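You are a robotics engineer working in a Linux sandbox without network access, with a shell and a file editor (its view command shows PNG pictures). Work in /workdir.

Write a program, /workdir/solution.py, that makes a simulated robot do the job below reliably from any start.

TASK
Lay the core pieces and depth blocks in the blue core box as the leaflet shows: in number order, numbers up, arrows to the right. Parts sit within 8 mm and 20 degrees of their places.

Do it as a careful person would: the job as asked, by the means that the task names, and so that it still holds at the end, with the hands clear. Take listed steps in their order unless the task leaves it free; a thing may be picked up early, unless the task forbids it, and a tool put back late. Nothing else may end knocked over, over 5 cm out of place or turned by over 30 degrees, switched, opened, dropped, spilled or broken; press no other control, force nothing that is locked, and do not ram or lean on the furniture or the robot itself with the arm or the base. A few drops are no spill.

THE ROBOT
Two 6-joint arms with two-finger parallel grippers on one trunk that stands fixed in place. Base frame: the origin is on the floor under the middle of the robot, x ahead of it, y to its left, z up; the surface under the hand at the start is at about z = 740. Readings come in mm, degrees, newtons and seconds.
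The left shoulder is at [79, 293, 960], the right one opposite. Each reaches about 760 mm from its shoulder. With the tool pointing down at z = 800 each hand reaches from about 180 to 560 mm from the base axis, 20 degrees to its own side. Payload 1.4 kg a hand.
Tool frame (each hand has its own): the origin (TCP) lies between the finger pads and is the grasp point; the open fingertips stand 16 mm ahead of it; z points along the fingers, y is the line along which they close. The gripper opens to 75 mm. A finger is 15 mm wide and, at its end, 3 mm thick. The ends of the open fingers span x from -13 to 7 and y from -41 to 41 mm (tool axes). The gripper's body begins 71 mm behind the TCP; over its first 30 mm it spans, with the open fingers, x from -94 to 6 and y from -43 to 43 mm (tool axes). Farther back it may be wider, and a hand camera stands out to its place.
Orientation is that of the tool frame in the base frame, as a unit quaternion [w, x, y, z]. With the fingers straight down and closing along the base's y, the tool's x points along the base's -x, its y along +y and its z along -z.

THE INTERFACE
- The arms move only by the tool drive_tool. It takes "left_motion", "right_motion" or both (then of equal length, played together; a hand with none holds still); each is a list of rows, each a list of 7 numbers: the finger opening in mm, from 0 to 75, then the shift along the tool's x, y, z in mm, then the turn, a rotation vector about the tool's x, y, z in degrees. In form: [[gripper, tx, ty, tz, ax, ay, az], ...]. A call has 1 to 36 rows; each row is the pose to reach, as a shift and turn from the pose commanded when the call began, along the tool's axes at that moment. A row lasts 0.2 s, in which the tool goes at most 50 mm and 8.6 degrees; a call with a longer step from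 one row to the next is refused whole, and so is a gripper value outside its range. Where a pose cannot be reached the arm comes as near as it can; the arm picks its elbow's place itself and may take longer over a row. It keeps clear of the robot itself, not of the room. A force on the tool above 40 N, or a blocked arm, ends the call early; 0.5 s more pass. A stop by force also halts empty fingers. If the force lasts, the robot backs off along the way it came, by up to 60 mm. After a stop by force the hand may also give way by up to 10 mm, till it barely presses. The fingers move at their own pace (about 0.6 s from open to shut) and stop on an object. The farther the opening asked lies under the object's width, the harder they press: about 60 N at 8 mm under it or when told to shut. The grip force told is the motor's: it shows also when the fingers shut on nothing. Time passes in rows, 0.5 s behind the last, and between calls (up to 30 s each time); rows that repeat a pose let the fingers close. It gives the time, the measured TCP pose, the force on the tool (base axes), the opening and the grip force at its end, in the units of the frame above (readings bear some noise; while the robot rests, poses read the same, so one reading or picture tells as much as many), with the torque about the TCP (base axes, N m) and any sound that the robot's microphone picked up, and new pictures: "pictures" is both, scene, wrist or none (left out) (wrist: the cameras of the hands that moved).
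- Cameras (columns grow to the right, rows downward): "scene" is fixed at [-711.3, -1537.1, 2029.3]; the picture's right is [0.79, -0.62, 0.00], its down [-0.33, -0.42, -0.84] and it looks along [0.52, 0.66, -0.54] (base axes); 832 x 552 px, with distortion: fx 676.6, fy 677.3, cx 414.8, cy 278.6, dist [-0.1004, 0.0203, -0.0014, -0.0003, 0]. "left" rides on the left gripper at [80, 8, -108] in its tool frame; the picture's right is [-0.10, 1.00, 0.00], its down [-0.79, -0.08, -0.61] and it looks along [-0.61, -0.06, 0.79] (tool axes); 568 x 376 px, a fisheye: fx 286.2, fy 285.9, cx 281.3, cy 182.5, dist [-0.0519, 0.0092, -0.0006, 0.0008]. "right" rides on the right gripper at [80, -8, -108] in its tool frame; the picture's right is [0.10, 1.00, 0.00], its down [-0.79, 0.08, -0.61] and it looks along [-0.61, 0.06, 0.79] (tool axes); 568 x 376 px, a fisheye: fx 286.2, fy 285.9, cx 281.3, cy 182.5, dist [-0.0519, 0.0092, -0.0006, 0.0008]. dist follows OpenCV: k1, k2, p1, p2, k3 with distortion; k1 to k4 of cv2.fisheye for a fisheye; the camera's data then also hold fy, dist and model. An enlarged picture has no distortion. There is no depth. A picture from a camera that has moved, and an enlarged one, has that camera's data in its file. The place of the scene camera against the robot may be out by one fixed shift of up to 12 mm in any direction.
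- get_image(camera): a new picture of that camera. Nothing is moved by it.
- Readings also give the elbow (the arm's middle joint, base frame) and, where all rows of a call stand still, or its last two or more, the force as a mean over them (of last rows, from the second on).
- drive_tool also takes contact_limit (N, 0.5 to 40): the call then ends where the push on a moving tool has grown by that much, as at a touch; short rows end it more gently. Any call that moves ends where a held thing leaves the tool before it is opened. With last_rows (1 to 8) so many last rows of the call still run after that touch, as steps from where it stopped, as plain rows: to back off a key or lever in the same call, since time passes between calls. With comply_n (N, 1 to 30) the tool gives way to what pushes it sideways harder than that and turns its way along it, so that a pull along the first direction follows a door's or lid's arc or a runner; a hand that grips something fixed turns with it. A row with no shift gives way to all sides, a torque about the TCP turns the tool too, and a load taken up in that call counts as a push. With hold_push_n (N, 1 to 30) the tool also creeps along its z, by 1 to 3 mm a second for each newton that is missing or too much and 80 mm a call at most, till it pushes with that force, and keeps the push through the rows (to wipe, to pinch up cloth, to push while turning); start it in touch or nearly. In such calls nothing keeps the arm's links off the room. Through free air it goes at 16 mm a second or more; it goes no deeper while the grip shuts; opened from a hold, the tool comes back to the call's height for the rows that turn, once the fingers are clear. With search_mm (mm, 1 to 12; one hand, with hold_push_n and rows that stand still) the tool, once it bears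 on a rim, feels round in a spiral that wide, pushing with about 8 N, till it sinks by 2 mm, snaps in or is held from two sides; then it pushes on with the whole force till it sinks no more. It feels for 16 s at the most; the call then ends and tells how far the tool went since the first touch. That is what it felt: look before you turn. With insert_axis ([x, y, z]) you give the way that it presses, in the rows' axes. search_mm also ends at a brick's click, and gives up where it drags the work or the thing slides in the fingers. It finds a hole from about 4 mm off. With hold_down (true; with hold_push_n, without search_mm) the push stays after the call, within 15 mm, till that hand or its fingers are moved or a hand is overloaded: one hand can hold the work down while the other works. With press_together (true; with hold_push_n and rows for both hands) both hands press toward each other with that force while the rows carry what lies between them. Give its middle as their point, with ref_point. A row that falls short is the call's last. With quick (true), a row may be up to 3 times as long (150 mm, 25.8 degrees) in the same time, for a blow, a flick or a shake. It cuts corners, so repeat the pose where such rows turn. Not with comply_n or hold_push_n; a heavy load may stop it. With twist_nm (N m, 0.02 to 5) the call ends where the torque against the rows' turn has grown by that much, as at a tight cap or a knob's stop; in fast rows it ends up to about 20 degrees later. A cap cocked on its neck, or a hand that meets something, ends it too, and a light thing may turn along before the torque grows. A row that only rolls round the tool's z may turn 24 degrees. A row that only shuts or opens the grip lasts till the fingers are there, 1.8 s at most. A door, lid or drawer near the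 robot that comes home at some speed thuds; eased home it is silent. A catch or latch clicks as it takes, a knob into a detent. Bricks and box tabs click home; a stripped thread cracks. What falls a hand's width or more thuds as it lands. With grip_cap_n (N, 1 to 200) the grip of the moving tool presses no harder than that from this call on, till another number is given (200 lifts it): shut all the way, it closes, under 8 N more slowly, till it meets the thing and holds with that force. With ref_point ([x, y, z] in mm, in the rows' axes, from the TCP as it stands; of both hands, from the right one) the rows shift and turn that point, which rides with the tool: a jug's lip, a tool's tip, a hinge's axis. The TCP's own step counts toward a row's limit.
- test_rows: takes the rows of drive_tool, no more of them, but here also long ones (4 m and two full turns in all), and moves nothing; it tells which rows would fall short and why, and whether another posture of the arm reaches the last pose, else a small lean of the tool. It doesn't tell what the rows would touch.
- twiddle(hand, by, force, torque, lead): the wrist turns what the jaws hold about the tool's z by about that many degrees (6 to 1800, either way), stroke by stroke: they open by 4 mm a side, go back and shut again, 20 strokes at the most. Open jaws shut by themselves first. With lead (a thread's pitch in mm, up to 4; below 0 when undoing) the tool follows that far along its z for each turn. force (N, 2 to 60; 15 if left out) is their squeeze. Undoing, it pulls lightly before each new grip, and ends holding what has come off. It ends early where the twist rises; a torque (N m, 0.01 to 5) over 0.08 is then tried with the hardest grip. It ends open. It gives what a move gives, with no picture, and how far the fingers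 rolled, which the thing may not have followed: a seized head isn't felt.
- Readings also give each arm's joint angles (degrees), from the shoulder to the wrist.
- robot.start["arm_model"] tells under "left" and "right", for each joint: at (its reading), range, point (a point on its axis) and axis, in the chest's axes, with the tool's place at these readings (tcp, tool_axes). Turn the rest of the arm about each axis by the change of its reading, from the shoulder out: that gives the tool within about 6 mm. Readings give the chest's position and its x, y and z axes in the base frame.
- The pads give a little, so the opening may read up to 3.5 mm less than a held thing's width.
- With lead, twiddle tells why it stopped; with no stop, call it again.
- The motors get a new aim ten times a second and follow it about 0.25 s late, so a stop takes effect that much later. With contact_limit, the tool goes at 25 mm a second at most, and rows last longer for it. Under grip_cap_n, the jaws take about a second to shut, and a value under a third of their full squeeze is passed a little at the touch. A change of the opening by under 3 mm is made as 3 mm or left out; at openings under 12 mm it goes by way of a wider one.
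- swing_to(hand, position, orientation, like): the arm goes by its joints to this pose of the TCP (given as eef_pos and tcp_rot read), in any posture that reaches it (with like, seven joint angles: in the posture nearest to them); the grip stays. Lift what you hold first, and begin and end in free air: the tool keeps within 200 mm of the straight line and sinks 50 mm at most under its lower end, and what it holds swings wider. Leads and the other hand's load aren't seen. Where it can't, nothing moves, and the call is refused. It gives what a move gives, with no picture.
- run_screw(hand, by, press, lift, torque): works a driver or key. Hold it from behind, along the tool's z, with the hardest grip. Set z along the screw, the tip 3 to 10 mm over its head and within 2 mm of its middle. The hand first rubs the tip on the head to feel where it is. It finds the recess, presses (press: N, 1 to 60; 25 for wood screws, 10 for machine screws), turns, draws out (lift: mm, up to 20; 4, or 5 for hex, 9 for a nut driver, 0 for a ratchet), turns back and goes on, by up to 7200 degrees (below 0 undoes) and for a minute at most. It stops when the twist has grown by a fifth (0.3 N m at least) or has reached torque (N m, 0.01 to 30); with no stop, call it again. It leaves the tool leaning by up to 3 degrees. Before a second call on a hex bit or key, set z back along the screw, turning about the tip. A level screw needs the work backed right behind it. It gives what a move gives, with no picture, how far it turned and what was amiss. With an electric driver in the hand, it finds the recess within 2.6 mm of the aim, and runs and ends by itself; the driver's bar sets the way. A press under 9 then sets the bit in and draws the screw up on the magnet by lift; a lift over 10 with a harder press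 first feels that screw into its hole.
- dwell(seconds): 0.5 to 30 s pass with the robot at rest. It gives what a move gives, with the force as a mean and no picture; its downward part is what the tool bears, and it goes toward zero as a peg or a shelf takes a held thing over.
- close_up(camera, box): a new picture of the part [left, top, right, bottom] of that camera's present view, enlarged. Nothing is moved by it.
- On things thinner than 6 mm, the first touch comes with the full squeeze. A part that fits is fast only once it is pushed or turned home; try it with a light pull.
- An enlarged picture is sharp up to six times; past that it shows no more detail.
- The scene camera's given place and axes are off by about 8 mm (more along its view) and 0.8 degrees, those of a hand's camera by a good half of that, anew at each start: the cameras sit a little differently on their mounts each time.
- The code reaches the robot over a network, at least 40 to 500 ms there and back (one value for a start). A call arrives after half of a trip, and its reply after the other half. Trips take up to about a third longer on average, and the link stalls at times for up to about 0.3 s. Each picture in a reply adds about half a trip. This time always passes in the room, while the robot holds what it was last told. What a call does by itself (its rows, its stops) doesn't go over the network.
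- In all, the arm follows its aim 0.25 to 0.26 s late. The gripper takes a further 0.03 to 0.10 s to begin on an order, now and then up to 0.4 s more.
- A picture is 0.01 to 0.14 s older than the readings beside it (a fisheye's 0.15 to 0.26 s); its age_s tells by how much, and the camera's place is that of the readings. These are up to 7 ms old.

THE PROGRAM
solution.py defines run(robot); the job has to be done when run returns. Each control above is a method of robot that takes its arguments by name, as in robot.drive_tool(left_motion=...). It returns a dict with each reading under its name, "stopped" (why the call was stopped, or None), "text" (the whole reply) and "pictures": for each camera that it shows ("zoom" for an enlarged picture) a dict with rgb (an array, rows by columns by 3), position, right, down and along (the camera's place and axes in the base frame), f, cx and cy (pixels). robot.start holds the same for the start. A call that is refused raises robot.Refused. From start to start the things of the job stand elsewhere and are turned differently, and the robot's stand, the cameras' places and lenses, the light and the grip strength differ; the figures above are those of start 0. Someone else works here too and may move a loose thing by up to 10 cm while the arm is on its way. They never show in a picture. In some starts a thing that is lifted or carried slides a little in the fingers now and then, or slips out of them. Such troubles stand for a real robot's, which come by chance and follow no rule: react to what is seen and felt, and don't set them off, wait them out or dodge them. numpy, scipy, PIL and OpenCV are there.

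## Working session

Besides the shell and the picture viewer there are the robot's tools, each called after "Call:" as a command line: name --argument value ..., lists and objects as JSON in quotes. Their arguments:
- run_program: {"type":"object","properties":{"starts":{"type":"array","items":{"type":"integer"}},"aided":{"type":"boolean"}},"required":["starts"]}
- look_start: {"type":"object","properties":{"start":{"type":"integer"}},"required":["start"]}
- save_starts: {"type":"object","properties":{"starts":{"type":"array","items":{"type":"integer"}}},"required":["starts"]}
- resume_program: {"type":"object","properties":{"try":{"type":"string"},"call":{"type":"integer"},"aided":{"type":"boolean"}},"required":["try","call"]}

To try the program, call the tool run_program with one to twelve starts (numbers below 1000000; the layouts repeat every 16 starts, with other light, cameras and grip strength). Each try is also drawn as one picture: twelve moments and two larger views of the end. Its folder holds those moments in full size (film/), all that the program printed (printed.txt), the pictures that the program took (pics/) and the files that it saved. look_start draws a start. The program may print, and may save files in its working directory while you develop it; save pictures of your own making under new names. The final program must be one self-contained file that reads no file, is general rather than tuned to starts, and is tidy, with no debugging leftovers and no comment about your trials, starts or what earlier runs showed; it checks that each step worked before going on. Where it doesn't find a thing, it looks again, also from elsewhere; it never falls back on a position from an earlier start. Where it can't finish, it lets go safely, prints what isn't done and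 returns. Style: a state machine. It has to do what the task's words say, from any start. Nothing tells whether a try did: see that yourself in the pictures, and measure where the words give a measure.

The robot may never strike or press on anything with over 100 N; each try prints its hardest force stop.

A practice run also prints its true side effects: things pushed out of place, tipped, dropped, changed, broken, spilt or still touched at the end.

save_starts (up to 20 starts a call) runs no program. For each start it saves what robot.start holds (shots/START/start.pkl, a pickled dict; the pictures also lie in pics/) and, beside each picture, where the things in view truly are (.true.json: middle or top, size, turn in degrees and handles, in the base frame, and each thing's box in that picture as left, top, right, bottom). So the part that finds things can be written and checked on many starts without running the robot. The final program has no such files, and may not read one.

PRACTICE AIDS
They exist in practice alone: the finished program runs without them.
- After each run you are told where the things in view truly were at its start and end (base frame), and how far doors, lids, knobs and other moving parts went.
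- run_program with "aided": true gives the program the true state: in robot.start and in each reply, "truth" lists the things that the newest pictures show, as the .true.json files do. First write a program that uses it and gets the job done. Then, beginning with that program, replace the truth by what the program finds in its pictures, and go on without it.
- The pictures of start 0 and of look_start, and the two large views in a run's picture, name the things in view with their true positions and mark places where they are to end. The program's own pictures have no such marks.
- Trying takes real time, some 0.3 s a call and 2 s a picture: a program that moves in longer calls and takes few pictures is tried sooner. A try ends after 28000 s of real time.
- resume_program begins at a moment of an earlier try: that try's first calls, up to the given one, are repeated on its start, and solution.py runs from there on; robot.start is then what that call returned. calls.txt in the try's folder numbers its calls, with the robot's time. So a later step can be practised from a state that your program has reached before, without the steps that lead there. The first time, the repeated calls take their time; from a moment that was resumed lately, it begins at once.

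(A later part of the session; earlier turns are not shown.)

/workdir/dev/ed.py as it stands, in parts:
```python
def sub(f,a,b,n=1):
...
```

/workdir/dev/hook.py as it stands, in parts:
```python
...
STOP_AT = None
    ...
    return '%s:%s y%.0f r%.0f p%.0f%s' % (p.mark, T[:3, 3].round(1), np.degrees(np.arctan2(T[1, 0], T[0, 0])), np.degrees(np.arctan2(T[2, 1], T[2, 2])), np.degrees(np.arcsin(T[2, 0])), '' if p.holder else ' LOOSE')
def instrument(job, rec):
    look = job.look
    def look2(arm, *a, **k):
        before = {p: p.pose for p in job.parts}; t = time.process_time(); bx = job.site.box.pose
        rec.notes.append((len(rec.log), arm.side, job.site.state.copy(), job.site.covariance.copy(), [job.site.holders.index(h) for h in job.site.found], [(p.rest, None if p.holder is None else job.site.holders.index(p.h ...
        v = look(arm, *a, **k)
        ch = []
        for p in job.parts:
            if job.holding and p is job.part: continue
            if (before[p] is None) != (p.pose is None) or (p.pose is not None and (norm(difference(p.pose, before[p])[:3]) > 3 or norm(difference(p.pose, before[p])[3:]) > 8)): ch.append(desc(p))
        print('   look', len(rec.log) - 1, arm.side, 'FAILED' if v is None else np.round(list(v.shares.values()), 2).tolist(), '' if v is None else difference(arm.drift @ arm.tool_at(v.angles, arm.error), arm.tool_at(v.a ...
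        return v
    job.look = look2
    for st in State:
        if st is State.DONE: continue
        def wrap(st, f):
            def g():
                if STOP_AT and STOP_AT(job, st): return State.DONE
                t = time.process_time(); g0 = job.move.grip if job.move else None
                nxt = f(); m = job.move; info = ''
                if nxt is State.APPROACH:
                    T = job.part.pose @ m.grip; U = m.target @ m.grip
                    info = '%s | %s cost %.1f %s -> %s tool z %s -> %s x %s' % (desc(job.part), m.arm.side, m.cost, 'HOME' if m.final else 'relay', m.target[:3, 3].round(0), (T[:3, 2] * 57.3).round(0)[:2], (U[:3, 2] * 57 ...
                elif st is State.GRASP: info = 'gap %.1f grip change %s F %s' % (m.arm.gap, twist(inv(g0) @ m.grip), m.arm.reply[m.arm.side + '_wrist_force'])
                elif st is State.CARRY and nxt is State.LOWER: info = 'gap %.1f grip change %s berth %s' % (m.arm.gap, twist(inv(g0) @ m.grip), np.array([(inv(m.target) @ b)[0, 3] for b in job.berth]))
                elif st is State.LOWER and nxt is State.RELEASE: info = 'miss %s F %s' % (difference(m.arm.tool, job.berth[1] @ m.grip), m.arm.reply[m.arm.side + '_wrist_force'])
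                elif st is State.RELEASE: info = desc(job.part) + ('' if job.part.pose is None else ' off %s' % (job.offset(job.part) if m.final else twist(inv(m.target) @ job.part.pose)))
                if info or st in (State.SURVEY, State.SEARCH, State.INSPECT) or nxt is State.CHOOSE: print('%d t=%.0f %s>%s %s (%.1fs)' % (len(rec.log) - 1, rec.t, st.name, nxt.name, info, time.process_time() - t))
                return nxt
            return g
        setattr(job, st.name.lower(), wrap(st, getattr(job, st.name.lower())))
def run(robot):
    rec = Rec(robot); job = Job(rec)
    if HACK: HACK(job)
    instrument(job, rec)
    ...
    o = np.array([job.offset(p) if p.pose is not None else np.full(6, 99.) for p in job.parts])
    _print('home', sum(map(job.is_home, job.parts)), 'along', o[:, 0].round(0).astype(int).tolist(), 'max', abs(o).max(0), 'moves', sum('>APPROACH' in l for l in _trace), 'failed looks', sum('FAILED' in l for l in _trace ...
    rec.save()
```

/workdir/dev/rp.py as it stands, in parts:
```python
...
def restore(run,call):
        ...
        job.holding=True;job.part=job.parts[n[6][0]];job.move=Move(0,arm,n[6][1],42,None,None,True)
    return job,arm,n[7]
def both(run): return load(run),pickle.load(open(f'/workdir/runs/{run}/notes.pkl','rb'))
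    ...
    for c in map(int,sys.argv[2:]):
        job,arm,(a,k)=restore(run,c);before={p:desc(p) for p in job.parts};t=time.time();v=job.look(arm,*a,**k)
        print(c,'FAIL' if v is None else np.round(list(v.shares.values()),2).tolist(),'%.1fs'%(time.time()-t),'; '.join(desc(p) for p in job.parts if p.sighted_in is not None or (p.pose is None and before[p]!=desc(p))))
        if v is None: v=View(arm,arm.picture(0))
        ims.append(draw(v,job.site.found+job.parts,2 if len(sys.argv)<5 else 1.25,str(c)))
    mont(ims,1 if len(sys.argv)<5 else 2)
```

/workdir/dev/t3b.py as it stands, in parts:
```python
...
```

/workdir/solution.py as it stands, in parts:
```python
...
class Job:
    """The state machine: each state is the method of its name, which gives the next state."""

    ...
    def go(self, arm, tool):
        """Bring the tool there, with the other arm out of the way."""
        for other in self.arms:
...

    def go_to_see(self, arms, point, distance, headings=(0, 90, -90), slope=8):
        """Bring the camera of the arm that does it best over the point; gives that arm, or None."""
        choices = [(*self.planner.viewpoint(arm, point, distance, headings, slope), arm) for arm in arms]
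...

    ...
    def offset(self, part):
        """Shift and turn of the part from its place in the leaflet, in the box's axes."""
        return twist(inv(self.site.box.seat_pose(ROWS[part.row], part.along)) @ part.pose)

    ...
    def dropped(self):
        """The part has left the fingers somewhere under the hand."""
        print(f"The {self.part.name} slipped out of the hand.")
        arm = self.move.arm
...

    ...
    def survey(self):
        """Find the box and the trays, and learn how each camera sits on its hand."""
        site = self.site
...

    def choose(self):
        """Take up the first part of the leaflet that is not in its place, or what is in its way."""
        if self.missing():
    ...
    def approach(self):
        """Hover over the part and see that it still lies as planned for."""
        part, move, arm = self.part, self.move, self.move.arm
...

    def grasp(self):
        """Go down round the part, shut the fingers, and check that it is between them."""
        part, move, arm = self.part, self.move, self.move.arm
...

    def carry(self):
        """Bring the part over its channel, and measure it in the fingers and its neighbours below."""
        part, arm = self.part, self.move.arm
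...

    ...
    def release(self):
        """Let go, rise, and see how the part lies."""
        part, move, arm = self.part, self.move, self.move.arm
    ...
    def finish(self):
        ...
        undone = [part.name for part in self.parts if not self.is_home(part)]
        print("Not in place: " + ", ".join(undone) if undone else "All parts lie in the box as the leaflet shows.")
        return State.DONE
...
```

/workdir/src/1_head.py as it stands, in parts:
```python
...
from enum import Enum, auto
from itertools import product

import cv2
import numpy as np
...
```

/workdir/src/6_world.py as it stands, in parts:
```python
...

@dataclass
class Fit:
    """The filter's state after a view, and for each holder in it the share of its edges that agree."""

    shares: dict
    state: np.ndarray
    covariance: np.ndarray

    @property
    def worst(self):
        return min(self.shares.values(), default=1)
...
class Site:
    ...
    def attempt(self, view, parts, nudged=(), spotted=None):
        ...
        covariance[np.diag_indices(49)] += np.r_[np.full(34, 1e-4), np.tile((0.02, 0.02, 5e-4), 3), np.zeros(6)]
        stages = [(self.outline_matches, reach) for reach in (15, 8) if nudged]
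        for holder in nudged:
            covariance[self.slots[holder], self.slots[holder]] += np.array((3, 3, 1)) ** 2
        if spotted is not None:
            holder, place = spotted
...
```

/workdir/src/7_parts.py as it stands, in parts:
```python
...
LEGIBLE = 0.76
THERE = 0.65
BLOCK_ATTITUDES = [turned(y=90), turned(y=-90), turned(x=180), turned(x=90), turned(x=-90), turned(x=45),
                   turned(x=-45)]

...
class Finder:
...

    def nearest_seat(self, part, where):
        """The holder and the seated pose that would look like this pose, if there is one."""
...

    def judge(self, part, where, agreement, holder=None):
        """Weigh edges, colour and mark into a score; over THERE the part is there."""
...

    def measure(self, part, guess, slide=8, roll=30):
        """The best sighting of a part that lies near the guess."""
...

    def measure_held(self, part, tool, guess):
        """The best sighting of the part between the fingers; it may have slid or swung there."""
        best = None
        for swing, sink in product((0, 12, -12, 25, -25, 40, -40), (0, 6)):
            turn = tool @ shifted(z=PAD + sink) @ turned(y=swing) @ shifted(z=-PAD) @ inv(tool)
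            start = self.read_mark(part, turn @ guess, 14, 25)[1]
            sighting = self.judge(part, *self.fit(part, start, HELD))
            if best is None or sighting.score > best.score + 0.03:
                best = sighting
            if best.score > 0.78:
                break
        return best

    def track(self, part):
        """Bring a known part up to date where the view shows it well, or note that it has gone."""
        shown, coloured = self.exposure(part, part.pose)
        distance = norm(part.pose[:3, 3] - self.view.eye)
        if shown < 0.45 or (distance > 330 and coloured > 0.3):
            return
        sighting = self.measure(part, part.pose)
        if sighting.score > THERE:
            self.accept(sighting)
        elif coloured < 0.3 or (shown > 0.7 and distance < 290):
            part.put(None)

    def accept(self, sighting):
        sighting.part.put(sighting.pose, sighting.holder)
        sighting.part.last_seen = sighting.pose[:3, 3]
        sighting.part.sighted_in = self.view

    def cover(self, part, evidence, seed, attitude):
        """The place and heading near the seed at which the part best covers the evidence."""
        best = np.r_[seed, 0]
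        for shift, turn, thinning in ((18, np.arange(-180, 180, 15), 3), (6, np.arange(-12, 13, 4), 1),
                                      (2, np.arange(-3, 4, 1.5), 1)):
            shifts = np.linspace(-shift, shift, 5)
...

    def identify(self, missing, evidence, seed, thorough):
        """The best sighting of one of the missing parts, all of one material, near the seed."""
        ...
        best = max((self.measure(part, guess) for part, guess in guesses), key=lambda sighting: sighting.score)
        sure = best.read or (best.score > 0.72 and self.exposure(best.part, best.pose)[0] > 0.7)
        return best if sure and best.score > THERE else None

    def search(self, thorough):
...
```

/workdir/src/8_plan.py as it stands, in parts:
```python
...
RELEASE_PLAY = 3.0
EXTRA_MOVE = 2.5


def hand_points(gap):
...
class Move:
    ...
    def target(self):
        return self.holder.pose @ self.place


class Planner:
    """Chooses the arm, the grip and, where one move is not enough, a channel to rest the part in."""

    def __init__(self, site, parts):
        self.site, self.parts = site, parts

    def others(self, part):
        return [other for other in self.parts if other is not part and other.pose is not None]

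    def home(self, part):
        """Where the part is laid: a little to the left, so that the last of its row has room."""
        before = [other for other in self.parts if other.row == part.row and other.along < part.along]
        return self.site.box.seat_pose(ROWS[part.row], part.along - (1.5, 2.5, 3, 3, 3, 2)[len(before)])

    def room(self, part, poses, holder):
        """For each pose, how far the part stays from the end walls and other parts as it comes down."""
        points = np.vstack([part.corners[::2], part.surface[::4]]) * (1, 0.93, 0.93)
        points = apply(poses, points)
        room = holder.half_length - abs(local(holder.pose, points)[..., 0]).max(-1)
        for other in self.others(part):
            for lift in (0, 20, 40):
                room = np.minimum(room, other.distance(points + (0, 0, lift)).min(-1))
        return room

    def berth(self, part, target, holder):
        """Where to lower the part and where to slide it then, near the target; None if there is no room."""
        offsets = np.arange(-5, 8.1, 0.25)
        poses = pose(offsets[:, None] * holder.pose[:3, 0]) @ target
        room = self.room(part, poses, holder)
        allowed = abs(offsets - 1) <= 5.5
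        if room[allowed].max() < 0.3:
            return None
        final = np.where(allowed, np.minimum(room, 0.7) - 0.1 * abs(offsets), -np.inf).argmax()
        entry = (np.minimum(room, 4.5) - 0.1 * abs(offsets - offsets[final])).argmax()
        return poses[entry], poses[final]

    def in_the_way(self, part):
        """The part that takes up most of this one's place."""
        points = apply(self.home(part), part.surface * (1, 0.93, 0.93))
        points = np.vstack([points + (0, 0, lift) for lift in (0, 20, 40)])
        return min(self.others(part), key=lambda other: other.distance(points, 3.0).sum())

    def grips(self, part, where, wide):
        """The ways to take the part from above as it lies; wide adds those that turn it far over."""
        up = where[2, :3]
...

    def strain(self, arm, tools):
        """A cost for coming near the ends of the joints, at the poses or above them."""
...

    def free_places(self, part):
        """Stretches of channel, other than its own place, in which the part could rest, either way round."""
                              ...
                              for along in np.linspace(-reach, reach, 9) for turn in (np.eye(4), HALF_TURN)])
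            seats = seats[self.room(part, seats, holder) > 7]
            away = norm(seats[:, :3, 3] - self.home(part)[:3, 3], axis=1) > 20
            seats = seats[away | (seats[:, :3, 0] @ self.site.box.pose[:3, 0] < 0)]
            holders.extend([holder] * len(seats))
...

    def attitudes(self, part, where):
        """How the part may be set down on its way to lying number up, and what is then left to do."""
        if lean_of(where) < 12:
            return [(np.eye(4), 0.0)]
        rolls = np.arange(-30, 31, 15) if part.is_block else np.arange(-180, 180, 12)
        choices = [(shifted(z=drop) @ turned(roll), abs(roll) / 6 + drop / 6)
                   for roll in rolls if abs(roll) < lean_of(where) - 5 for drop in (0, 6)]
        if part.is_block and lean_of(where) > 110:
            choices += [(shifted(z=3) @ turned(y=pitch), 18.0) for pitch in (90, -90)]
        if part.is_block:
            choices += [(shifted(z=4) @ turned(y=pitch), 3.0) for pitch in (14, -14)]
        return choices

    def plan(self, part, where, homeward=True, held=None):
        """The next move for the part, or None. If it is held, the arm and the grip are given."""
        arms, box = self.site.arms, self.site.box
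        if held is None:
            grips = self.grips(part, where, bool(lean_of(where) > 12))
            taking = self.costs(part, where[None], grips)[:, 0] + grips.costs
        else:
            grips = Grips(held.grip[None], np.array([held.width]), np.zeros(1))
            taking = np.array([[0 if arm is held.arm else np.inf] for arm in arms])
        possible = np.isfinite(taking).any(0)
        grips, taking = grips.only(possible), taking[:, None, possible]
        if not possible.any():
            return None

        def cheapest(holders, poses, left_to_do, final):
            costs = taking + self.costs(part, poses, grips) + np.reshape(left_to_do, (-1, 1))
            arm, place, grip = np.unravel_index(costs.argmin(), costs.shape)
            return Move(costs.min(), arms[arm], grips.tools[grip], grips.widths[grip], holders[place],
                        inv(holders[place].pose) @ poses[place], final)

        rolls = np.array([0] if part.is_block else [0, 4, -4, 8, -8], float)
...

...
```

```bash
cd /workdir/dev; cat > /tmp/e4.py <<'E'
import sys;sys.path.insert(0,'/workdir/dev')
from ed import sub
sub('6_world.py','''        stages = [(self.outline_matches, reach) for reach in (15, 8) if nudged]
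        for holder in nudged:
            covariance[self.slots[holder], self.slots[holder]] += np.array((3, 3, 1)) ** 2
''','''        stages = []
        if nudged:
            for holder in nudged:
                covariance[self.slots[holder], self.slots[holder]] += np.array((3, 3, 1)) ** 2
            covariance[self.drift_slots, self.drift_slots] *= 9
            stages = [(self.edge_matches, reach) for reach in (20, 13, 9)]
''')
s=open('/workdir/src/7_parts.py').read()
a=s.index('    def nearest_seat');b=s.index('    def judge')
s=s[:a]+'''    def nearest_seat(self, part, where, play=0.0):
        """The holder and the seated pose, up to play off the channel's middle, that would look like this pose."""
        for holder in self.holders:
            eye, inside = local(holder.pose, self.view.eye), inv(holder.pose) @ where
            along, across, _ = eye + (inside[:3, 3] - eye) * (eye[2] - holder.seat) / (eye[2] - inside[2, 3])
            channel = min(holder.channels, key=lambda y: abs(y - across))
            if (abs(channel - across) < 14 and abs(inside[2, 3] - holder.seat) < 14 and abs(inside[0, 0]) > 0.96
                    and abs(along) + part.length / 2 < holder.half_length + 5):
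                seat = holder.seat_pose(np.clip(across, channel - play, channel + play), along)
                seat = seat @ turned(z=0 if inside[0, 0] > 0 else 180)
                return holder, seat @ turned(angle_about(seat[:3, 0], seat[:3, 2], where[:3, 2]))
        return None, None

    def fit_seated(self, part, guess):
        """The best agreement, pose and holder for the part seated in the channel near the guess."""
        best = (0, guess, None)
        for play in (3, 0):
            holder, seat = self.nearest_seat(part, guess, play)
            if holder is not None and best[0] < WELL_FITTED:
                spread = SEATED_BLOCK if part.is_block else SEATED
                where, agreement = self.fit(part, seat, spread, self.read_mark(part, seat, 3, 15)[1])
                best = max(best, (agreement, where, holder), key=itemgetter(0))
        return best

'''+s[b:]
a=s.index('    def measure(self');b=s.index('    def measure_held')
s=s[:a]+'''    def measure(self, part, guess, may_be_loose=True):
        """The best sighting of a part that lies near the guess."""
        guess = self.read_mark(part, guess, 8, 30)[1]
        agreement, where, holder = self.fit_seated(part, guess)
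        if may_be_loose and agreement < WELL_FITTED:
            loose, loose_agreement = self.fit(part, guess, LYING, reaches=(7, 5, 3, 2))
            agreement, where, holder = max((agreement, where, holder), self.fit_seated(part, loose), key=itemgetter(0))
            # Nothing floats: a part that is parallel to a channel and close over it lies in it.
            askew = holder is None or norm(np.cross(loose[:3, 0], holder.pose[:3, 0])) > 0.08
            if askew and loose_agreement > agreement + 0.12:
                agreement, where, holder = loose_agreement, loose, None
        return self.judge(part, where, agreement, holder)

'''+s[b:]
a=s.index('    def measure_held');b=s.index('    def accept')
s=s[:a]+'''    def measure_held(self, part, tool, guess):
        """The best sighting of the part between the fingers; it may have slid or swung there."""
        best = None
        for slide, swing, sink in product((14, 40), (0, 12, -12, 25, -25, 40, -40), (0, 6)):
            turn = tool @ shifted(z=PAD + sink) @ turned(y=swing) @ shifted(z=-PAD) @ inv(tool)
            start = self.read_mark(part, turn @ guess, slide, 25)[1]
            sighting = self.judge(part, *self.fit(part, start, HELD))
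            if best is None or sighting.score > best.score + 0.03:
                best = sighting
            if best.score > WELL_FITTED:
                break
        return best

    def confirm(self, part):
        """Measure the part that the view was taken for; if it is not where it was, it is lost."""
        sighting = self.measure(part, part.pose)
        if sighting.score > THERE:
            self.accept(sighting)
        else:
            part.put(None)

    def track(self, part):
        """Bring another part up to date where the view shows it well. Tells whether it may still be there."""
        shown, coloured = self.exposure(part, part.pose)
        distance = norm(part.pose[:3, 3] - self.view.eye)
        if shown < 0.45:
            return True
        if coloured < 0.3 or distance > 320 or part.holder is None:
            return coloured >= 0.3
        sighting = self.measure(part, part.pose, may_be_loose=False)
        if sighting.read and sighting.score > THERE:
            self.accept(sighting)
        return sighting.score > THERE or shown < 0.75 or distance > 260

'''+s[b:]
s=s.replace("THERE = 0.65\n","THERE = 0.65\nWELL_FITTED = 0.78\n")
s=s.replace('''        sure = best.read or (best.score > 0.72 and self.exposure(best.part, best.pose)[0] > 0.7)
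''','''        sure = best.read or (best.score > 0.72 and self.exposure(best.part, best.pose)[0] > 0.7
                             and self.is_borne(best.part, best.pose))
''')
s=s.replace('''    def identify(self''','''    def is_borne(self, part, where):
        """Whether the part would rest on something at that pose, and sink into nothing."""
        points = apply(where, part.surface)
        gaps = [body.distance(points).min() for body in self.obstacles(part)] + [points[:, 2].min() - TABLE]
        return abs(min(gaps)) < 6

    def identify(self''')
open('/workdir/src/7_parts.py','w').write(s)
sub('1_head.py','from itertools import product\n','from itertools import product\nfrom operator import itemgetter\n')

s=open('/workdir/src/8_plan.py').read()
a=s.index('    def home(self');b=s.index('    def grips(self')
s=s[:a]+'''    def home(self, part):
        """Where the part is laid: a little to the left, so that the last of its row has room."""
        row = [other for other in self.parts if other.row == part.row]
        leftward = 1.5 if part is row[0] else 2.5 if part is row[-1] else 3.0
        return self.site.box.seat_pose(ROWS[part.row], part.along - leftward)

    def room(self, part, poses, holder):
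        """By pose, how far the part stays from the left and right end walls and, coming down, from other parts."""
        points = apply(poses, np.vstack([part.corners[::2], part.surface[::4]]))
        along = local(holder.pose, points)[..., 0]
        between = np.full(len(poses), 12.0)
        for other, lift in product(self.others(part), (0, 20, 40)):
            between = np.minimum(between, other.distance(points + (0, 0, lift)).min(-1))
        return np.array([holder.half_length + along.min(-1), holder.half_length - along.max(-1), between])

    def berth(self, part, target, holder, final):
        """How the part gets down to the target, or None if there is no room."""
        offsets = np.arange(-8, 16.1, 0.25)
        poses = pose(offsets[:, None] * holder.pose[:3, 0]) @ target
        left, right, between = self.room(part, poses, holder)
        room = np.min([left, between] if final else [left, right, between], 0)
        entry = (np.minimum(room, 8.5) - 0.05 * abs(offsets)).argmax()
        if room[entry] < 3.5:
            return None
        if not final:
            return Berth(poses[entry], poses[entry], poses[entry])
        return Berth(poses[entry], poses[min(entry, np.nonzero(right > 6.3)[0][-1])], target)

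    def touching(self, part, where):
        """The other parts that the part would touch or nearly so, coming down to that pose; deepest first."""
        points = np.vstack([apply(shifted(z=lift) @ where, part.surface) for lift in (0, 20, 40)])
        overlaps = {other: (9 - other.distance(points, 9.0)).sum() for other in self.others(part)}
        return sorted((other for other in overlaps if overlaps[other] > 0), key=overlaps.get, reverse=True)

'''+s[b:]
s=s.replace('''class Planner:''','''@dataclass
class Berth:
    """Where a part comes down beside its neighbour, where it passes the end wall, and where it is let go."""

    entry: np.ndarray
    passage: np.ndarray
    final: np.ndarray


class Planner:''')
a=s.index('    def strain(self');b=s.index('    def free_places')
s=s[:a]+'''    def strain(self, arm, tools, slack):
        """A cost for coming near the ends of the joints, at the poses or above them."""
        angles = arm.angles_for(np.stack([tools, shifted(z=80) @ tools]))
        margin = arm.chain.margin(angles).min(0)
        stretch = (55 - angles[..., 2].min(0)).clip(0) / 25
        return np.where(margin > 2 - slack, ((12 - margin).clip(0) / 9) ** 2 + stretch ** 2, np.inf)

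    def costs(self, part, poses, grips, slack=0.0):
        """The cost, by arm, pose and grip, of having the hand round the part there; slack eases the limits."""
        tools = poses[:, None] @ grips.tools
        lean = 180 - lean_of(tools)
        costs = np.full((2,) + lean.shape, np.inf)
        upright = lean < 50
        costs[:, upright] = [self.strain(arm, tools[upright], slack) + 0.7 * (lean[upright] / 20) ** 2
                             for arm in self.site.arms]
        for width in set(grips.widths):
            chosen = np.isfinite(costs).any(0) & (grips.widths == width)
            clearance = self.clearance(part, tools[chosen], width + 2 * RELEASE_PLAY)
            costs[:, chosen] += np.where(clearance > -3.5 - slack, ((1.5 - clearance).clip(0) / 2) ** 2, np.inf)
        return costs

    def allows(self, part, move):
        """Whether the move can still be made, with the grip as it has turned out."""
        costs = self.costs(part, move.target[None], move.grips, SLACK)
        return np.isfinite(costs[self.site.arms.index(move.arm)]).all()

'''+s[b:]
s=s.replace("seats = seats[self.room(part, seats, holder) > 7]","seats = seats[self.room(part, seats, holder).min(0) > 7]")
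s=s.replace("EXTRA_MOVE = 2.5\n","EXTRA_MOVE = 2.5\nSLACK = 3.0\n")
s=s.replace('''        return self.holder.pose @ self.place
''','''        return self.holder.pose @ self.place

    @property
    def grips(self):
        return Grips(self.grip[None], np.array([self.width]), np.zeros(1))
''')
a=s.index('    def attitudes(self');b=s.index('    def viewpoint')
s=s[:a]+'''    def attitudes(self, part, where):
        """How the part may be set down on its way to lying number up, and what is then left to do."""
        if lean_of(where) < 12:
            return [(np.eye(4), 0.0)]
        if part.is_block:
            choices = [(shifted(z=drop) @ turned(roll), abs(roll) / 6 + drop / 6)
                       for roll in range(-30, 31, 15) if abs(roll) < lean_of(where) - 5 for drop in (0, 6)]
            choices += [(shifted(z=4) @ turned(y=pitch), 3.0) for pitch in (14, -14)]
            return choices + [(shifted(z=3) @ turned(y=pitch), 18.0) for pitch in (90, -90) if lean_of(where) > 110]
        roll = roll_of(where)
        rolls = {np.sign(roll) * max(0, abs(roll) - step) for step in (0, 12, 18, 24, 30, 36, 44, 52, 60)}
        # Off the channel's middle, the lower of two leaning fingers has more room.
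        return [(shifted(0, aside, abs(aside) / 3) @ turned(rest), abs(rest) / 4 + abs(aside) / 8)
                for rest in rolls for aside in (0, 4.5, -4.5)]

    def plan(self, part, where, homeward=True, held=None, slack=0.0):
        """The next move for the part, or None. If it is held, the arm and the grip are given."""
        arms, box = self.site.arms, self.site.box
        if held is None:
            grips = self.grips(part, where, bool(lean_of(where) > 12 or slack))
            taking = self.costs(part, where[None], grips, slack)[:, 0] + grips.costs
        else:
            grips = held.grips
            taking = np.array([[0 if arm is held.arm else np.inf] for arm in arms])
        possible = np.isfinite(taking).any(0)
        grips, taking = grips.only(possible), taking[:, None, possible]
        if not possible.any():
            return None

        def cheapest(holders, poses, left_to_do, final):
            costs = taking + self.costs(part, poses, grips, slack) + np.reshape(left_to_do, (-1, 1))
            arm, place, grip = np.unravel_index(costs.argmin(), costs.shape)
            return Move(costs.min(), arms[arm], grips.tools[grip], grips.widths[grip], holders[place],
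                        inv(holders[place].pose) @ poses[place], final)

        rolls = np.array([0] if part.is_block else [0, 4, -4, 8, -8], float)
        homes = self.home(part) @ pose(turn=np.outer(rolls, (1, 0, 0)))
        moves = [cheapest([box] * len(homes), homes, (rolls / 4) ** 2, True)] if homeward else []
        if not moves or moves[0].cost > EXTRA_MOVE:
            holders, places = self.free_places(part)
            if homeward and part.holder is not None and lean_of(where) > 12:
                holders.append(part.holder)
                places = np.vstack([places, [where @ turned(-roll_of(where))]])
            penalties = np.array([30 * (holder is box and not homeward) for holder in holders])
            onward = self.onward_costs(part, places, penalties).clip(max=60)
            distances = norm(places[:, :3, 3] - where[:3, 3], axis=1)
            onward += distances / 1000 - (distances < 1)
            likeliest = np.argsort(onward)[:len(onward) if lean_of(where) < 12 else 90]
            for attitude, left_to_do in self.attitudes(part, where):
                moves.append(cheapest([holders[i] for i in likeliest], places[likeliest] @ attitude,
                                      onward[likeliest] + left_to_do, False))
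        best = min(moves, key=lambda move: move.cost)
        return best if np.isfinite(best.cost) else None

'''+s[b:]
s=s.replace('''

@dataclass
class Grips:''','''

def roll_of(where):
    """How far a lying part is rolled about its axis from having its number up."""
    return np.degrees(np.arctan2(where[2, 1], where[2, 2]))


@dataclass
class Grips:''')
open('/workdir/src/8_plan.py','w').write(s)
E
python /tmp/e4.py; grep -n "likeliest" ../src/8_plan.py
```

```text
245:            likeliest = np.argsort(onward)[:len(onward) if lean_of(where) < 12 else 90]
247:                moves.append(cheapest([holders[i] for i in likeliest], places[likeliest] @ attitude,
248:                                      onward[likeliest] + left_to_do, False))
```

```bash
cd /workdir/dev; python - <<'E'
import sys;sys.path.insert(0,'/workdir/dev')
from ed import sub
sub('8_plan.py','''            likeliest = np.argsort(onward)[:len(onward) if lean_of(where) < 12 else 90]
''','')
sub('8_plan.py','''                moves.append(cheapest([holders[i] for i in likeliest], places[likeliest] @ attitude,
                                      onward[likeliest] + left_to_do, False))
''','''                moves.append(cheapest(holders, places @ attitude, onward + left_to_do, False))
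''')
E
cat > ../src/9_job.py <<'E'
# ----------------------------------------------------------------------------- the job

TOUCH = 14.0
PUSH = 25.0
OVER_END_WALL = 31.0
TRIES_PER_PART = 20
# Shift and turn up to which a part counts as in its place: when just laid, and later on.
WELL_LAID = (5.2, 10.0)
IN_PLACE = (6.2, 15.0)


class State(Enum):
    SURVEY = auto()
    CHOOSE = auto()
    RELOCATE = auto()
    SEARCH = auto()
    APPROACH = auto()
    GRASP = auto()
    CARRY = auto()
    DIVERT = auto()
    LOWER = auto()
    SHIFT = auto()
    RELEASE = auto()
    INSPECT = auto()
    FINISH = auto()
    DONE = auto()


class Job:
    """The state machine: each state is the method of its name, which gives the next state."""

    def __init__(self, robot):
        self.robot = robot
        self.arms = [Arm(robot, "left"), Arm(robot, "right")]
        self.site = Site(self.arms)
        self.parts = [Part(*entry) for entry in LEAFLET]
        self.planner = Planner(self.site, self.parts)
        self.tries = dict.fromkeys(self.parts, 0)
        self.laid, self.doubted, self.given_up = set(), set(), set()
        self.astray = []
        self.parked = set()
        self.inspected = False
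        self.part = None
        self.move = None
        self.holding = False
        self.setbacks = 0
        self.berth = None

    def run(self):
        state, refusals = State.SURVEY, 0
        while state is not State.DONE:
            try:
                state = getattr(self, state.name.lower())()
            except self.robot.Refused as refusal:
                print(f"A call was refused: {refusal}")
                refusals += 1
                if refusals > 8:
                    return self.report()
                state = State.DIVERT if self.holding else State.FINISH if refusals > 5 else state

    # Moving and looking.

    def travel_height(self):
        tops = [apply(part.pose, part.corners)[:, 2].max() for part in self.parts
                if part.pose is not None and not (self.holding and part is self.part)]
        return max(tops + [TABLE + 60]) + 58

    def travel(self, arm, tool):
        """Go there; if something stops the arm, try a higher way. Tells whether it arrived."""
        for higher in (0, 30, 60):
            if arm.travel(tool, self.travel_height() + higher):
                return True
            if self.holding and not self.has_part():
                break
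        return False

    def park(self, arm):
        rest = pose((250, 490 * arm.sign, TABLE + 220)) @ turned(z=35 * arm.sign) @ DOWN
        if arm not in self.parked and self.travel(arm, rest):
            self.parked.add(arm)

    def go(self, arm, tool):
        """Bring the tool there, with the other arm out of the way."""
        for other in self.arms:
            if other is not arm:
                self.park(other)
        self.parked.discard(arm)
        return self.travel(arm, tool)

    def go_to_see(self, arms, point, distance, headings=(0, 90, -90), slope=8):
        """Bring the camera of the arm that does it best over the point; gives that arm, or None."""
        choices = [(*self.planner.viewpoint(arm, point, distance, headings, slope), arm) for arm in arms]
        tool, cost, arm = min(choices, key=lambda choice: choice[1] - choice[2].sign * point[1] / 1000)
        if not self.holding:
            arm.opening = 75.0
        return arm if np.isfinite(cost) and self.go(arm, tool) else None

    def find_holder(self, arms, holder, near):
        """Look for the box or a tray from high up, first over that point and then round it."""
        for shift in ((0, 0), (0, 90), (0, -90), (-80, 0), (80, 0), (0, 180), (0, -180)):
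            arm = self.go_to_see(arms, np.r_[near + shift, TABLE], 370, (0,))
            if arm is not None and self.site.discover(self.take_view(arm), holder, self.parts):
                return True
        print(f"The {holder.colour} was not found.")
        return False

    def take_view(self, arm):
        if self.holding:
            self.part.put(arm.tool @ inv(self.move.grip))
        return View(arm, arm.picture(WIDE))

    def look(self, arm, wanted=None):
        """Take a picture and bring all it shows up to date, above all the wanted part. Tells whether it showed."""
        view = self.take_view(arm)
        self.astray = self.site.locate(view, self.parts)
        if self.astray:
            return False
        finder = Finder(view, self.site.found, self.parts)
        if self.holding:
            tool = view.pose @ inv(arm.camera_mount(arm.error))
            sighting = finder.measure_held(wanted, tool, tool @ inv(self.move.grip))
            if sighting.score > THERE:
                finder.accept(sighting)
                self.move.grip = inv(sighting.pose) @ tool
        elif wanted is not None and wanted.pose is not None:
            finder.confirm(wanted)
        for part in self.parts:
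            if part is not wanted and part.pose is not None and not finder.track(part):
                self.doubted.add(part)
        finder.search(thorough=wanted is not None and wanted.pose is None)
        self.doubted -= {part for part in self.parts if part.sighted_in is view}
        return wanted is None or wanted.sighted_in is view

    def unsure(self):
        return [part for part in self.parts
                if (part.pose is None or part in self.doubted) and part not in self.given_up]

    def offset(self, part):
        """Shift and turn of the part from its place in the leaflet, in the box's axes."""
        return twist(inv(self.site.box.seat_pose(ROWS[part.row], part.along)) @ part.pose)

    def is_home(self, part):
        if part.pose is None or self.site.box not in self.site.found:
            return False
        shift, turn = IN_PLACE if part in self.laid or self.tries[part] > 5 else WELL_LAID
        offset = self.offset(part)
        return norm(offset[:3]) < shift and norm(offset[3:]) < turn

    def lies_at(self, part, target, holder):
        """Whether the part is seated so near the target that it need not leave its channel."""
        return (part.holder is holder and norm(part.pose[:3, 3] - target[:3, 3]) < 15
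                and part.pose[:3, 0] @ target[:3, 0] > 0.95)

    def has_part(self):
        return abs(self.move.arm.gap - self.move.width + 1) < 6

    def count_try(self, part):
        """Tells whether the part is worth another try."""
        self.tries[part] += 1
        if self.tries[part] > TRIES_PER_PART:
            self.given_up.add(part)
        return part not in self.given_up

    def dropped(self):
        """The part has left the fingers somewhere under the hand."""
        print(f"The {self.part.name} slipped out of the hand.")
        arm = self.move.arm
        self.holding = False
        self.part.put(None)
        self.part.last_seen = arm.tool[:3, 3]
        arm.set_fingers(self.move.width + 2 * RELEASE_PLAY)
        return State.CHOOSE

    def set_back(self):
        """Something went amiss with the part in hand: try once more, then put it down elsewhere."""
        self.setbacks += 1
        return State.DIVERT if self.setbacks % 2 == 0 else State.CARRY

    def set_down(self, tool):
        """Slide the part along just over its seat, pushing back a neighbour that lies too near, and seat it."""
        arm = self.move.arm
        arm.move(shifted(z=2) @ tool, tool, contact_limit=PUSH)
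        arm.settle(tool, 1.2, contact_limit=TOUCH)
        return State.RELEASE

    def release_tool(self, where):
        """The tool's pose for letting the part go there."""
        tool = where @ self.move.grip
        return shifted(z=self.planner.headroom(self.part, tool, self.move.width)) @ tool

    def report(self):
        undone = [part.name for part in self.parts if not self.is_home(part)]
        print("Not in place: " + ", ".join(undone) if undone else "All parts lie in the box as the leaflet shows.")

    # What to move next.

    def best_move(self, part, homeward):
        return (self.planner.plan(part, part.pose, homeward)
                or self.planner.plan(part, part.pose, homeward, slack=SLACK))

    def next_move(self, waiting):
        """The first waiting part with its move, or what has to be moved before it."""
        planner, box, part = self.planner, self.site.box, waiting[0]
        home = planner.home(part)
        if not self.lies_at(part, home, box) and planner.berth(part, home, box, True) is None:
            # A stranger goes first; between two rightful neighbours, the later one makes room.
            blockers = planner.touching(part, home) or [part]
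            blocker = min(blockers, key=lambda other: (self.is_home(other), other.along < part.along))
            return blocker, self.best_move(blocker, False)
        if part.row == len(ROWS) - 1:
            # The last free channel is about to be filled: what needs it as a resting place goes first.
            for later in waiting[1:]:
                move = planner.plan(later, later.pose)
                if move is not None and (later.holder is box or not move.final) and lean_of(later.pose) < 12:
                    move = planner.plan(later, later.pose, False)
                    if move is not None and move.cost < 30:
                        return later, move
        move = self.best_move(part, True)
        loose = [other for other in planner.touching(part, part.pose) if other.holder is None]
        return (loose[0], self.best_move(loose[0], False)) if move is None and loose else (part, move)

    # The states.

    def survey(self):
        """Find the box and the trays, and learn how each camera sits on its hand."""
        site = self.site
        for arm, own_tray in zip(self.arms, site.holders[1:]):
            if not self.find_holder([arm], site.box, np.array([420, 30 * arm.sign])):
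                return State.FINISH
            for along in (30, 0, 60):
                point = apply(site.box.pose, np.array([-along * arm.sign, -10, 15.0]))[0]
                if self.go_to_see([arm], point, 270, (0,), 32):
                    site.locate(self.take_view(arm), self.parts)
                    if site.learn_fingers(View(arm, arm.picture(FINGERTIPS))):
                        break
            if not self.find_holder([arm], own_tray, np.array([420, 340 * arm.sign])):
                return State.FINISH
            for along in (60, -60):
                if self.go_to_see([arm], apply(own_tray.pose, np.array([along, 0, 25.0]))[0], 230, (90, -90)):
                    self.look(arm)
        return State.CHOOSE

    def choose(self):
        """Take up the first part of the leaflet that is not in its place, or what is in its way."""
        if self.astray:
            return State.RELOCATE
        if self.unsure():
            return State.SEARCH
        self.laid = {part for part in self.parts if self.is_home(part)}
        waiting = [part for part in self.parts if part not in self.laid | self.given_up]
        if not waiting:
            return State.FINISH if self.inspected else State.INSPECT
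        self.inspected = False
        if not self.count_try(waiting[0]):
            return State.CHOOSE
        self.part, self.move = self.next_move(waiting)
        if self.move is None:
            self.doubted.add(self.part)
            return State.CHOOSE
        return State.APPROACH

    def relocate(self):
        """Find the holders again that no longer show where they were."""
        arms = [self.move.arm] if self.holding else self.arms
        for holder in self.astray:
            self.find_holder(arms, holder, holder.pose[:2, 3])
        self.astray = []
        return self.set_back() if self.holding else State.CHOOSE

    def search(self):
        """Look for a doubted or lost part where it was last, then farther and farther from there."""
        part, doubted = self.unsure()[0], set(self.doubted)
        start = self.site.box.pose[:3, 3] if part.last_seen is None else part.last_seen
        spots = grid((240, 360, 480, 600), np.arange(-600, 601, 150), [TABLE + 25]).reshape(-1, 3)
        spots = sorted(spots, key=lambda spot: norm(spot - start))
        first = np.r_[start[:2], TABLE + 25]
        for point, headings in [(first, (90, -90)), (first, (0,))] + [(spot, (0, 90, -90)) for spot in spots]:
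            arm = self.go_to_see(self.arms, point, 230, headings)
            found = arm is not None and self.look(arm, part)
            self.doubted &= doubted
            if found or (self.astray and self.count_try(part)):
                return State.CHOOSE
        self.given_up.add(part)
        return State.CHOOSE

    def approach(self):
        """Hover over the part and see that it still lies as planned for."""
        part, move, arm = self.part, self.move, self.move.arm
        expected, was_home = part.pose, self.is_home(part)
        plays = np.array([7, 5.5, 4.5, RELEASE_PLAY])
        clear = [min(1, self.planner.clearance(part, expected @ move.grip, move.width + 2 * play)) for play in plays]
        arm.opening = move.width + 2 * plays[np.argmax(clear >= np.max(clear) - 0.2)]
        if not (self.go(arm, shifted(z=HOVER) @ expected @ move.grip) and self.look(arm, part)):
            return State.CHOOSE
        change = difference(part.pose, expected)
        as_planned = norm(change[:3]) < 8 and norm(change[3:]) < 7 and self.is_home(part) == was_home
        return State.GRASP if as_planned else State.CHOOSE

    def grasp(self):
        """Go down round the part, shut the fingers, and check that it is between them."""
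        part, move, arm = self.part, self.move, self.move.arm
        tool = part.pose @ move.grip
        arm.move(shifted(z=HOVER - 12) @ tool, tool, contact_limit=TOUCH)
        if norm(difference(tool, arm.tool)[:3]) < 6:
            arm.settle(tool, contact_limit=TOUCH)
        if norm(difference(tool, arm.tool)[:3]) < 4:
            opening = arm.opening
            arm.set_fingers(0)
            if self.has_part():
                self.holding, self.setbacks = True, 0
                slip = twist(inv(tool) @ arm.tool)
                move.grip = move.grip @ pose(slip[:3] * (1, 0, 1), slip[3:] * (1, 1, 0))
                return State.SHIFT if self.lies_at(part, move.target, move.holder) else State.CARRY
            arm.set_fingers(opening)
        arm.move(shifted(z=HOVER) @ arm.tool)
        self.look(arm, part)
        return State.CHOOSE

    def carry(self):
        """Bring the part over its channel, and measure it in the fingers and its neighbours below."""
        part, move, arm = self.part, self.move, self.move.arm
        self.go(arm, shifted(z=HOVER) @ move.target @ move.grip)
        for _ in range(3):
            if not self.has_part():
                return self.dropped()
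            measured = self.look(arm, part)
            self.berth = self.planner.berth(part, move.target, move.holder, move.final)
            if self.setbacks >= 6:
                self.berth = self.berth or Berth(move.target, move.target, move.target)
                return State.LOWER
            if self.astray:
                return State.RELOCATE
            if self.berth is None or not self.planner.allows(part, move):
                self.setbacks += 1
                return State.DIVERT
            hover = shifted(z=HOVER) @ self.berth.entry @ move.grip
            miss = difference(hover, arm.tool)
            if measured and norm(miss[:3]) < 20 and norm(miss[3:]) < 7:
                return State.LOWER
            arm.move(shifted(z=12) @ hover, hover)
        return self.set_back() if move.final else State.LOWER

    def divert(self):
        """Choose a free channel for the part in hand instead of the place that it was meant for."""
        move, part = self.move, self.part
        self.doubted |= set(self.planner.touching(part, move.target))
        self.planner.shunned.append(move.target[:3, 3])
        self.move = self.planner.plan(part, move.arm.tool @ inv(move.grip), False, move, SLACK) or move
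        return State.CARRY

    def lower(self):
        """Let the part down clear of its neighbour and of the end wall, then slide it to its place."""
        arm = self.move.arm
        final = self.release_tool(self.berth.final)
        entry, passage = (shifted(*where[:3, 3] - self.berth.final[:3, 3]) @ final
                          for where in (self.berth.entry, self.berth.passage))
        legs = [([shifted(z=HOVER - 6) @ entry, shifted(z=3) @ entry], TOUCH)]
        if norm(entry - passage) > 0.5:
            over_wall = shifted(z=OVER_END_WALL)
            legs = [([shifted(z=HOVER - 6) @ entry, over_wall @ entry], TOUCH), ([over_wall @ passage], PUSH),
                    ([shifted(z=3) @ passage], TOUCH)]
        for waypoints, limit in legs:
            arm.move(*waypoints, contact_limit=limit)
            if not self.has_part():
                return self.dropped()
            if difference(waypoints[-1], arm.tool)[2] < -5:
                return self.set_back() if self.setbacks < 6 else State.RELEASE
        return self.set_down(final)

    def shift(self):
        """Slide or roll the part without taking it out of its channel."""
        arm, target = self.move.arm, self.move.target
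        self.berth = Berth(target, target, target)
        final = self.release_tool(target)
        arm.move(shifted(z=5) @ arm.tool, shifted(z=5) @ final, contact_limit=PUSH)
        return self.set_down(final) if self.has_part() else self.dropped()

    def release(self):
        """Let go, rise, and see how the part lies."""
        part, move, arm = self.part, self.move, self.move.arm
        arm.set_fingers(move.width + 2 * RELEASE_PLAY)
        part.put(self.berth.final, move.holder)
        part.last_seen = part.pose[:3, 3]
        self.holding = False
        self.planner.shunned.clear()
        self.doubted.add(part)
        arm.move(shifted(z=HOVER) @ arm.tool, step=12)
        self.look(arm, part)
        return State.CHOOSE

    def inspect(self):
        """See every part once more; one that does not show in its place is looked at more closely."""
        self.doubted = set(self.parts)
        for along in (-115, 0, 115):
            arm = self.go_to_see(self.arms, apply(self.site.box.pose, np.array([along, 0, 30.0]))[0], 230, (90, -90))
            if arm is not None:
                self.look(arm)
        self.inspected = True
        return State.CHOOSE

    def finish(self):
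        for arm in self.arms:
            self.park(arm)
        self.report()
        return State.DONE


def run(robot):
    Job(robot).run()
E
python - <<'E'
import sys;sys.path.insert(0,'/workdir/dev')
from ed import sub
sub('8_plan.py','''        self.site, self.parts = site, parts
''','''        self.site, self.parts = site, parts
        self.shunned = []
''')
sub('8_plan.py','''            away = norm(seats[:, :3, 3] - self.home(part)[:3, 3], axis=1) > 20
''','''            for point in self.shunned:
                seats = seats[norm(seats[:, :3, 3] - point, axis=1) > 50]
            away = norm(seats[:, :3, 3] - self.home(part)[:3, 3], axis=1) > 20
''')
h='/workdir/dev/hook.py'
s=open(h).read()
a=s.index('def instrument');b=s.index('def run(robot)')
s=s[:a]+'''def instrument(job, rec):
    look = job.look; conclude = job.site.conclude; last = {}
    def conclude2(view, fit): last['fit'] = fit; return conclude(view, fit)
    job.site.conclude = conclude2
    def look2(arm, wanted=None):
        before = {p: p.pose for p in job.parts}; t = time.process_time(); bx = job.site.box.pose; d0 = set(job.doubted)
        rec.notes.append((len(rec.log), arm.side, job.site.state.copy(), job.site.covariance.copy(), [job.site.holders.index(h) for h in job.site.found], [(p.rest, None if p.holder is None else job.site.holders.index(p.holder)) for p in job.parts], (job.parts.index(job.part), job.move.grip) if job.holding else None, None if wanted is None else job.parts.index(wanted)))
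        v = look(arm, wanted)
        ch = ['DOUBT ' + p.mark for p in job.doubted - d0] + ([] if v or job.astray else ['NOT SEEN'])
        for p in job.parts:
            if job.holding and p is job.part: continue
            if (before[p] is None) != (p.pose is None) or (p.pose is not None and (norm(difference(p.pose, before[p])[:3]) > 3 or norm(difference(p.pose, before[p])[3:]) > 8)): ch.append(desc(p))
        print('   look', len(rec.log) - 1, arm.side, ('FAILED' if job.astray else '') + str(np.round(list(last['fit'].shares.values()), 2).tolist()), last['fit'].state[43:46], '%.1fs' % (time.process_time() - t), 'BOX MOVED %s' % difference(job.site.box.pose, bx) if norm(difference(job.site.box.pose, bx)) > 2 else '', '; '.join(ch))
        return v
    job.look = look2
    for st in State:
        if st is State.DONE: continue
        def wrap(st, f):
            def g():
                if STOP_AT and STOP_AT(job, st): return State.DONE
                t = time.process_time(); g0 = job.move.grip if job.move else None
                nxt = f(); m = job.move; info = ''
                if nxt is State.APPROACH or st is State.DIVERT:
                    T = job.part.pose @ m.grip; U = m.target @ m.grip
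                    info = '%s | %s cost %.1f %s -> %s r%.0f tool z %s -> %s' % (desc(job.part), m.arm.side, m.cost, 'HOME' if m.final else 'relay', m.target[:3, 3].round(0), roll_of(m.target), (T[:3, 2] * 57.3).round(0)[:2], (U[:3, 2] * 57.3).round(0)[:2])
                elif st is State.GRASP: info = 'gap %.1f grip change %s F %s' % (m.arm.gap, twist(inv(g0) @ m.grip), m.arm.reply[m.arm.side + '_wrist_force'])
                elif st is State.CARRY and nxt is State.LOWER: info = 'gap %.1f grip change %s berth %s' % (m.arm.gap, twist(inv(g0) @ m.grip), np.array([(inv(m.target) @ b)[0, 3] for b in (job.berth.entry, job.berth.passage)]))
                elif nxt is State.RELEASE: info = 'miss %s F %s' % (twist(inv(job.berth.final) @ m.arm.tool @ inv(m.grip)), m.arm.reply[m.arm.side + '_wrist_force'])
                elif st is State.RELEASE: info = desc(job.part) + ('' if job.part.pose is None else ' off %s' % (job.offset(job.part) if m.final else twist(inv(m.target) @ job.part.pose)))
                if info or not (st is State.APPROACH and nxt is State.GRASP or st is State.CHOOSE): print('%d t=%.0f %s>%s %s (%.1fs)' % (len(rec.log) - 1, rec.t, st.name, nxt.name, info, time.process_time() - t))
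                return nxt
            return g
        setattr(job, st.name.lower(), wrap(st, getattr(job, st.name.lower())))
'''+s[b:]
s=s.replace("sum('SEARCH>' in l for l in _trace),","sum('SEARCH>' in l for l in _trace), 'diverts', sum('DIVERT>' in l for l in _trace), 'calls', len(rec.log),")
open(h,'w').write(s)
sub('/workdir/dev/rp.py',"    return job,arm,n[7]","    w=n[7]\n    if isinstance(w,tuple): w=n[6][0] if n[6] is not None else None\n    return job,arm,None if w is None else job.parts[w]")
sub('/workdir/dev/rp.py',"job,arm,(a,k)=restore(run,c);before={p:desc(p) for p in job.parts};t=time.time();v=job.look(arm,*a,**k)","job,arm,w=restore(run,c);before={p:desc(p) for p in job.parts};t=time.time();v=job.take_view(arm);job.take_view=lambda a:v;ok=job.look(arm,w)")
sub('/workdir/dev/rp.py',"'FAIL' if v is None else np.round(list(v.shares.values()),2).tolist(),","'FAIL' if job.astray else ok,'doubt',[p.mark for p in job.doubted],")
sub('/workdir/dev/rp.py',"        if v is None: v=View(arm,arm.picture(0))\n","")
E
cd /workdir; ./build.sh dev/hook.py; cd dev; cat t3.py | head -30; python t3b.py 6 2 7 8 0
```

```text
from dv import *
from vis0 import truth_world
def world(st):
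    class R: start=pickle.load(open(f'/workdir/shots/{st}/start.pkl','rb'))
    job=Job(R);W=truth_world(st);site=job.site;site.found=list(site.holders)
    for h,k in zip(site.holders,('box','trayL','trayR')): h.pose=W[k].T
    for p,k in zip(job.parts,[k for k in W if k not in('box','trayL','trayR')]): p.put(W[k].T,site.holders[1 if W[k].T[1,3]>W['box'].T[1,3] else 2])
    return job
if __name__=='__main__':
  for st in map(int,sys.argv[1:]):
    job=world(st);P=job.planner;t=time.time();out=[]
    for p in job.parts:
        s=''
        for i in range(4):
            m=P.plan(p,p.pose)
            if m is None: s+='NONE';p.put(P.home(p),job.site.box);break
            s+='%s%.1f%s'%(m.arm.side[0],m.cost,'' if m.final else '>'+'BLR'[job.site.holders.index(m.holder)]+' ');p.put(m.target,m.holder)
            if m.final: break
        p.put(P.home(p),job.site.box);out.append(p.mark+':'+s)
    print(st,'%.0fs'%(time.time()-t),' | '.join(out))
    a=job.arms[0];print([round(P.viewpoint(a,np.array([420,y,740.]),370,(0,))[1],2) for y in (30,120,-60,340,430)],[round(P.viewpoint(a,apply(job.site.box.pose,np.array([-30*a.sign,-10,15.]))[0],270,(0,),32)[1],2) for a in job.arms])
6 20s 26 16 12.0:l3.5 1:r9.1>B 1:l5.1r4 2:l11.9>L 2:l3.8 3:r7.5r4 4:l12.8>B 4:r9.8>R 4:r3.9r4 5:r5.7>B 5:l0.3 6:l0.4 12.4:r4.7>B 12.4:l2.1 7:l5.9r4 8:r0.1 10:r9.5>B 10:l3.2>L 12:l8.2>B 12:r3.2>R 9:l0.0 10:l0.0 12.7:l0.0 11:r0.4 12:r0.0 12.9:r0.0
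2 16s 23 16 12.0:l0.0 1:r3.9>B 1:l0.5 2:l1.2 3:r6.4>B 3:l3.1r4 4:l10.6>B 4:r5.4r4 5:r2.9>B 5:l0.0 6:l0.0 12.4:r3.0>B 12.4:l0.2 7:l1.2 8:r0.6 10:r5.3>B 10:l2.9>L 9:l0.0 10:l0.0 12.7:l0.1 11:r0.7 12:l0.3 12.9:r0.0
7 20s 20 16 12.0:l0.3 1:r4.6>B 1:l0.7 2:l2.9 3:r2.1 4:l4.6>B 4:r0.6 5:r3.3>B 5:l0.3 6:l0.5 12.4:r2.1 7:l3.4>B 7:r0.5 8:r0.0 9:l0.0 10:r1.3 12.7:l0.0 11:r0.0 12:l2.8 12.9:r0.0
8 14s 22 16 12.0:l1.1 1:r7.3>B 1:l1.5 2:l6.7r4 3:r0.6 4:l4.1>B 4:r0.6 5:r3.7>B 5:l0.7 6:l2.1 12.4:r0.3 7:l2.9>B 7:r0.0 8:r0.0 12:l5.3>B 12:r2.8>R 9:l0.0 10:r0.1 12.7:l0.4 11:r0.0 12:r0.0 12.9:r0.0
0 16s 22 16 12.0:l0.4 1:r5.4>B 1:l2.3 2:l5.4>B 2:r1.9 3:r0.5 4:l4.0>B 4:r0.5 5:r2.7 6:l1.1 12.4:r0.2 7:l2.8>B 7:r0.0 8:r0.0 12:l5.3>B 12:r2.8>R 9:l0.0 10:r0.0 12.7:l0.2 11:r0.0 12:r0.0 12.9:r0.0
```

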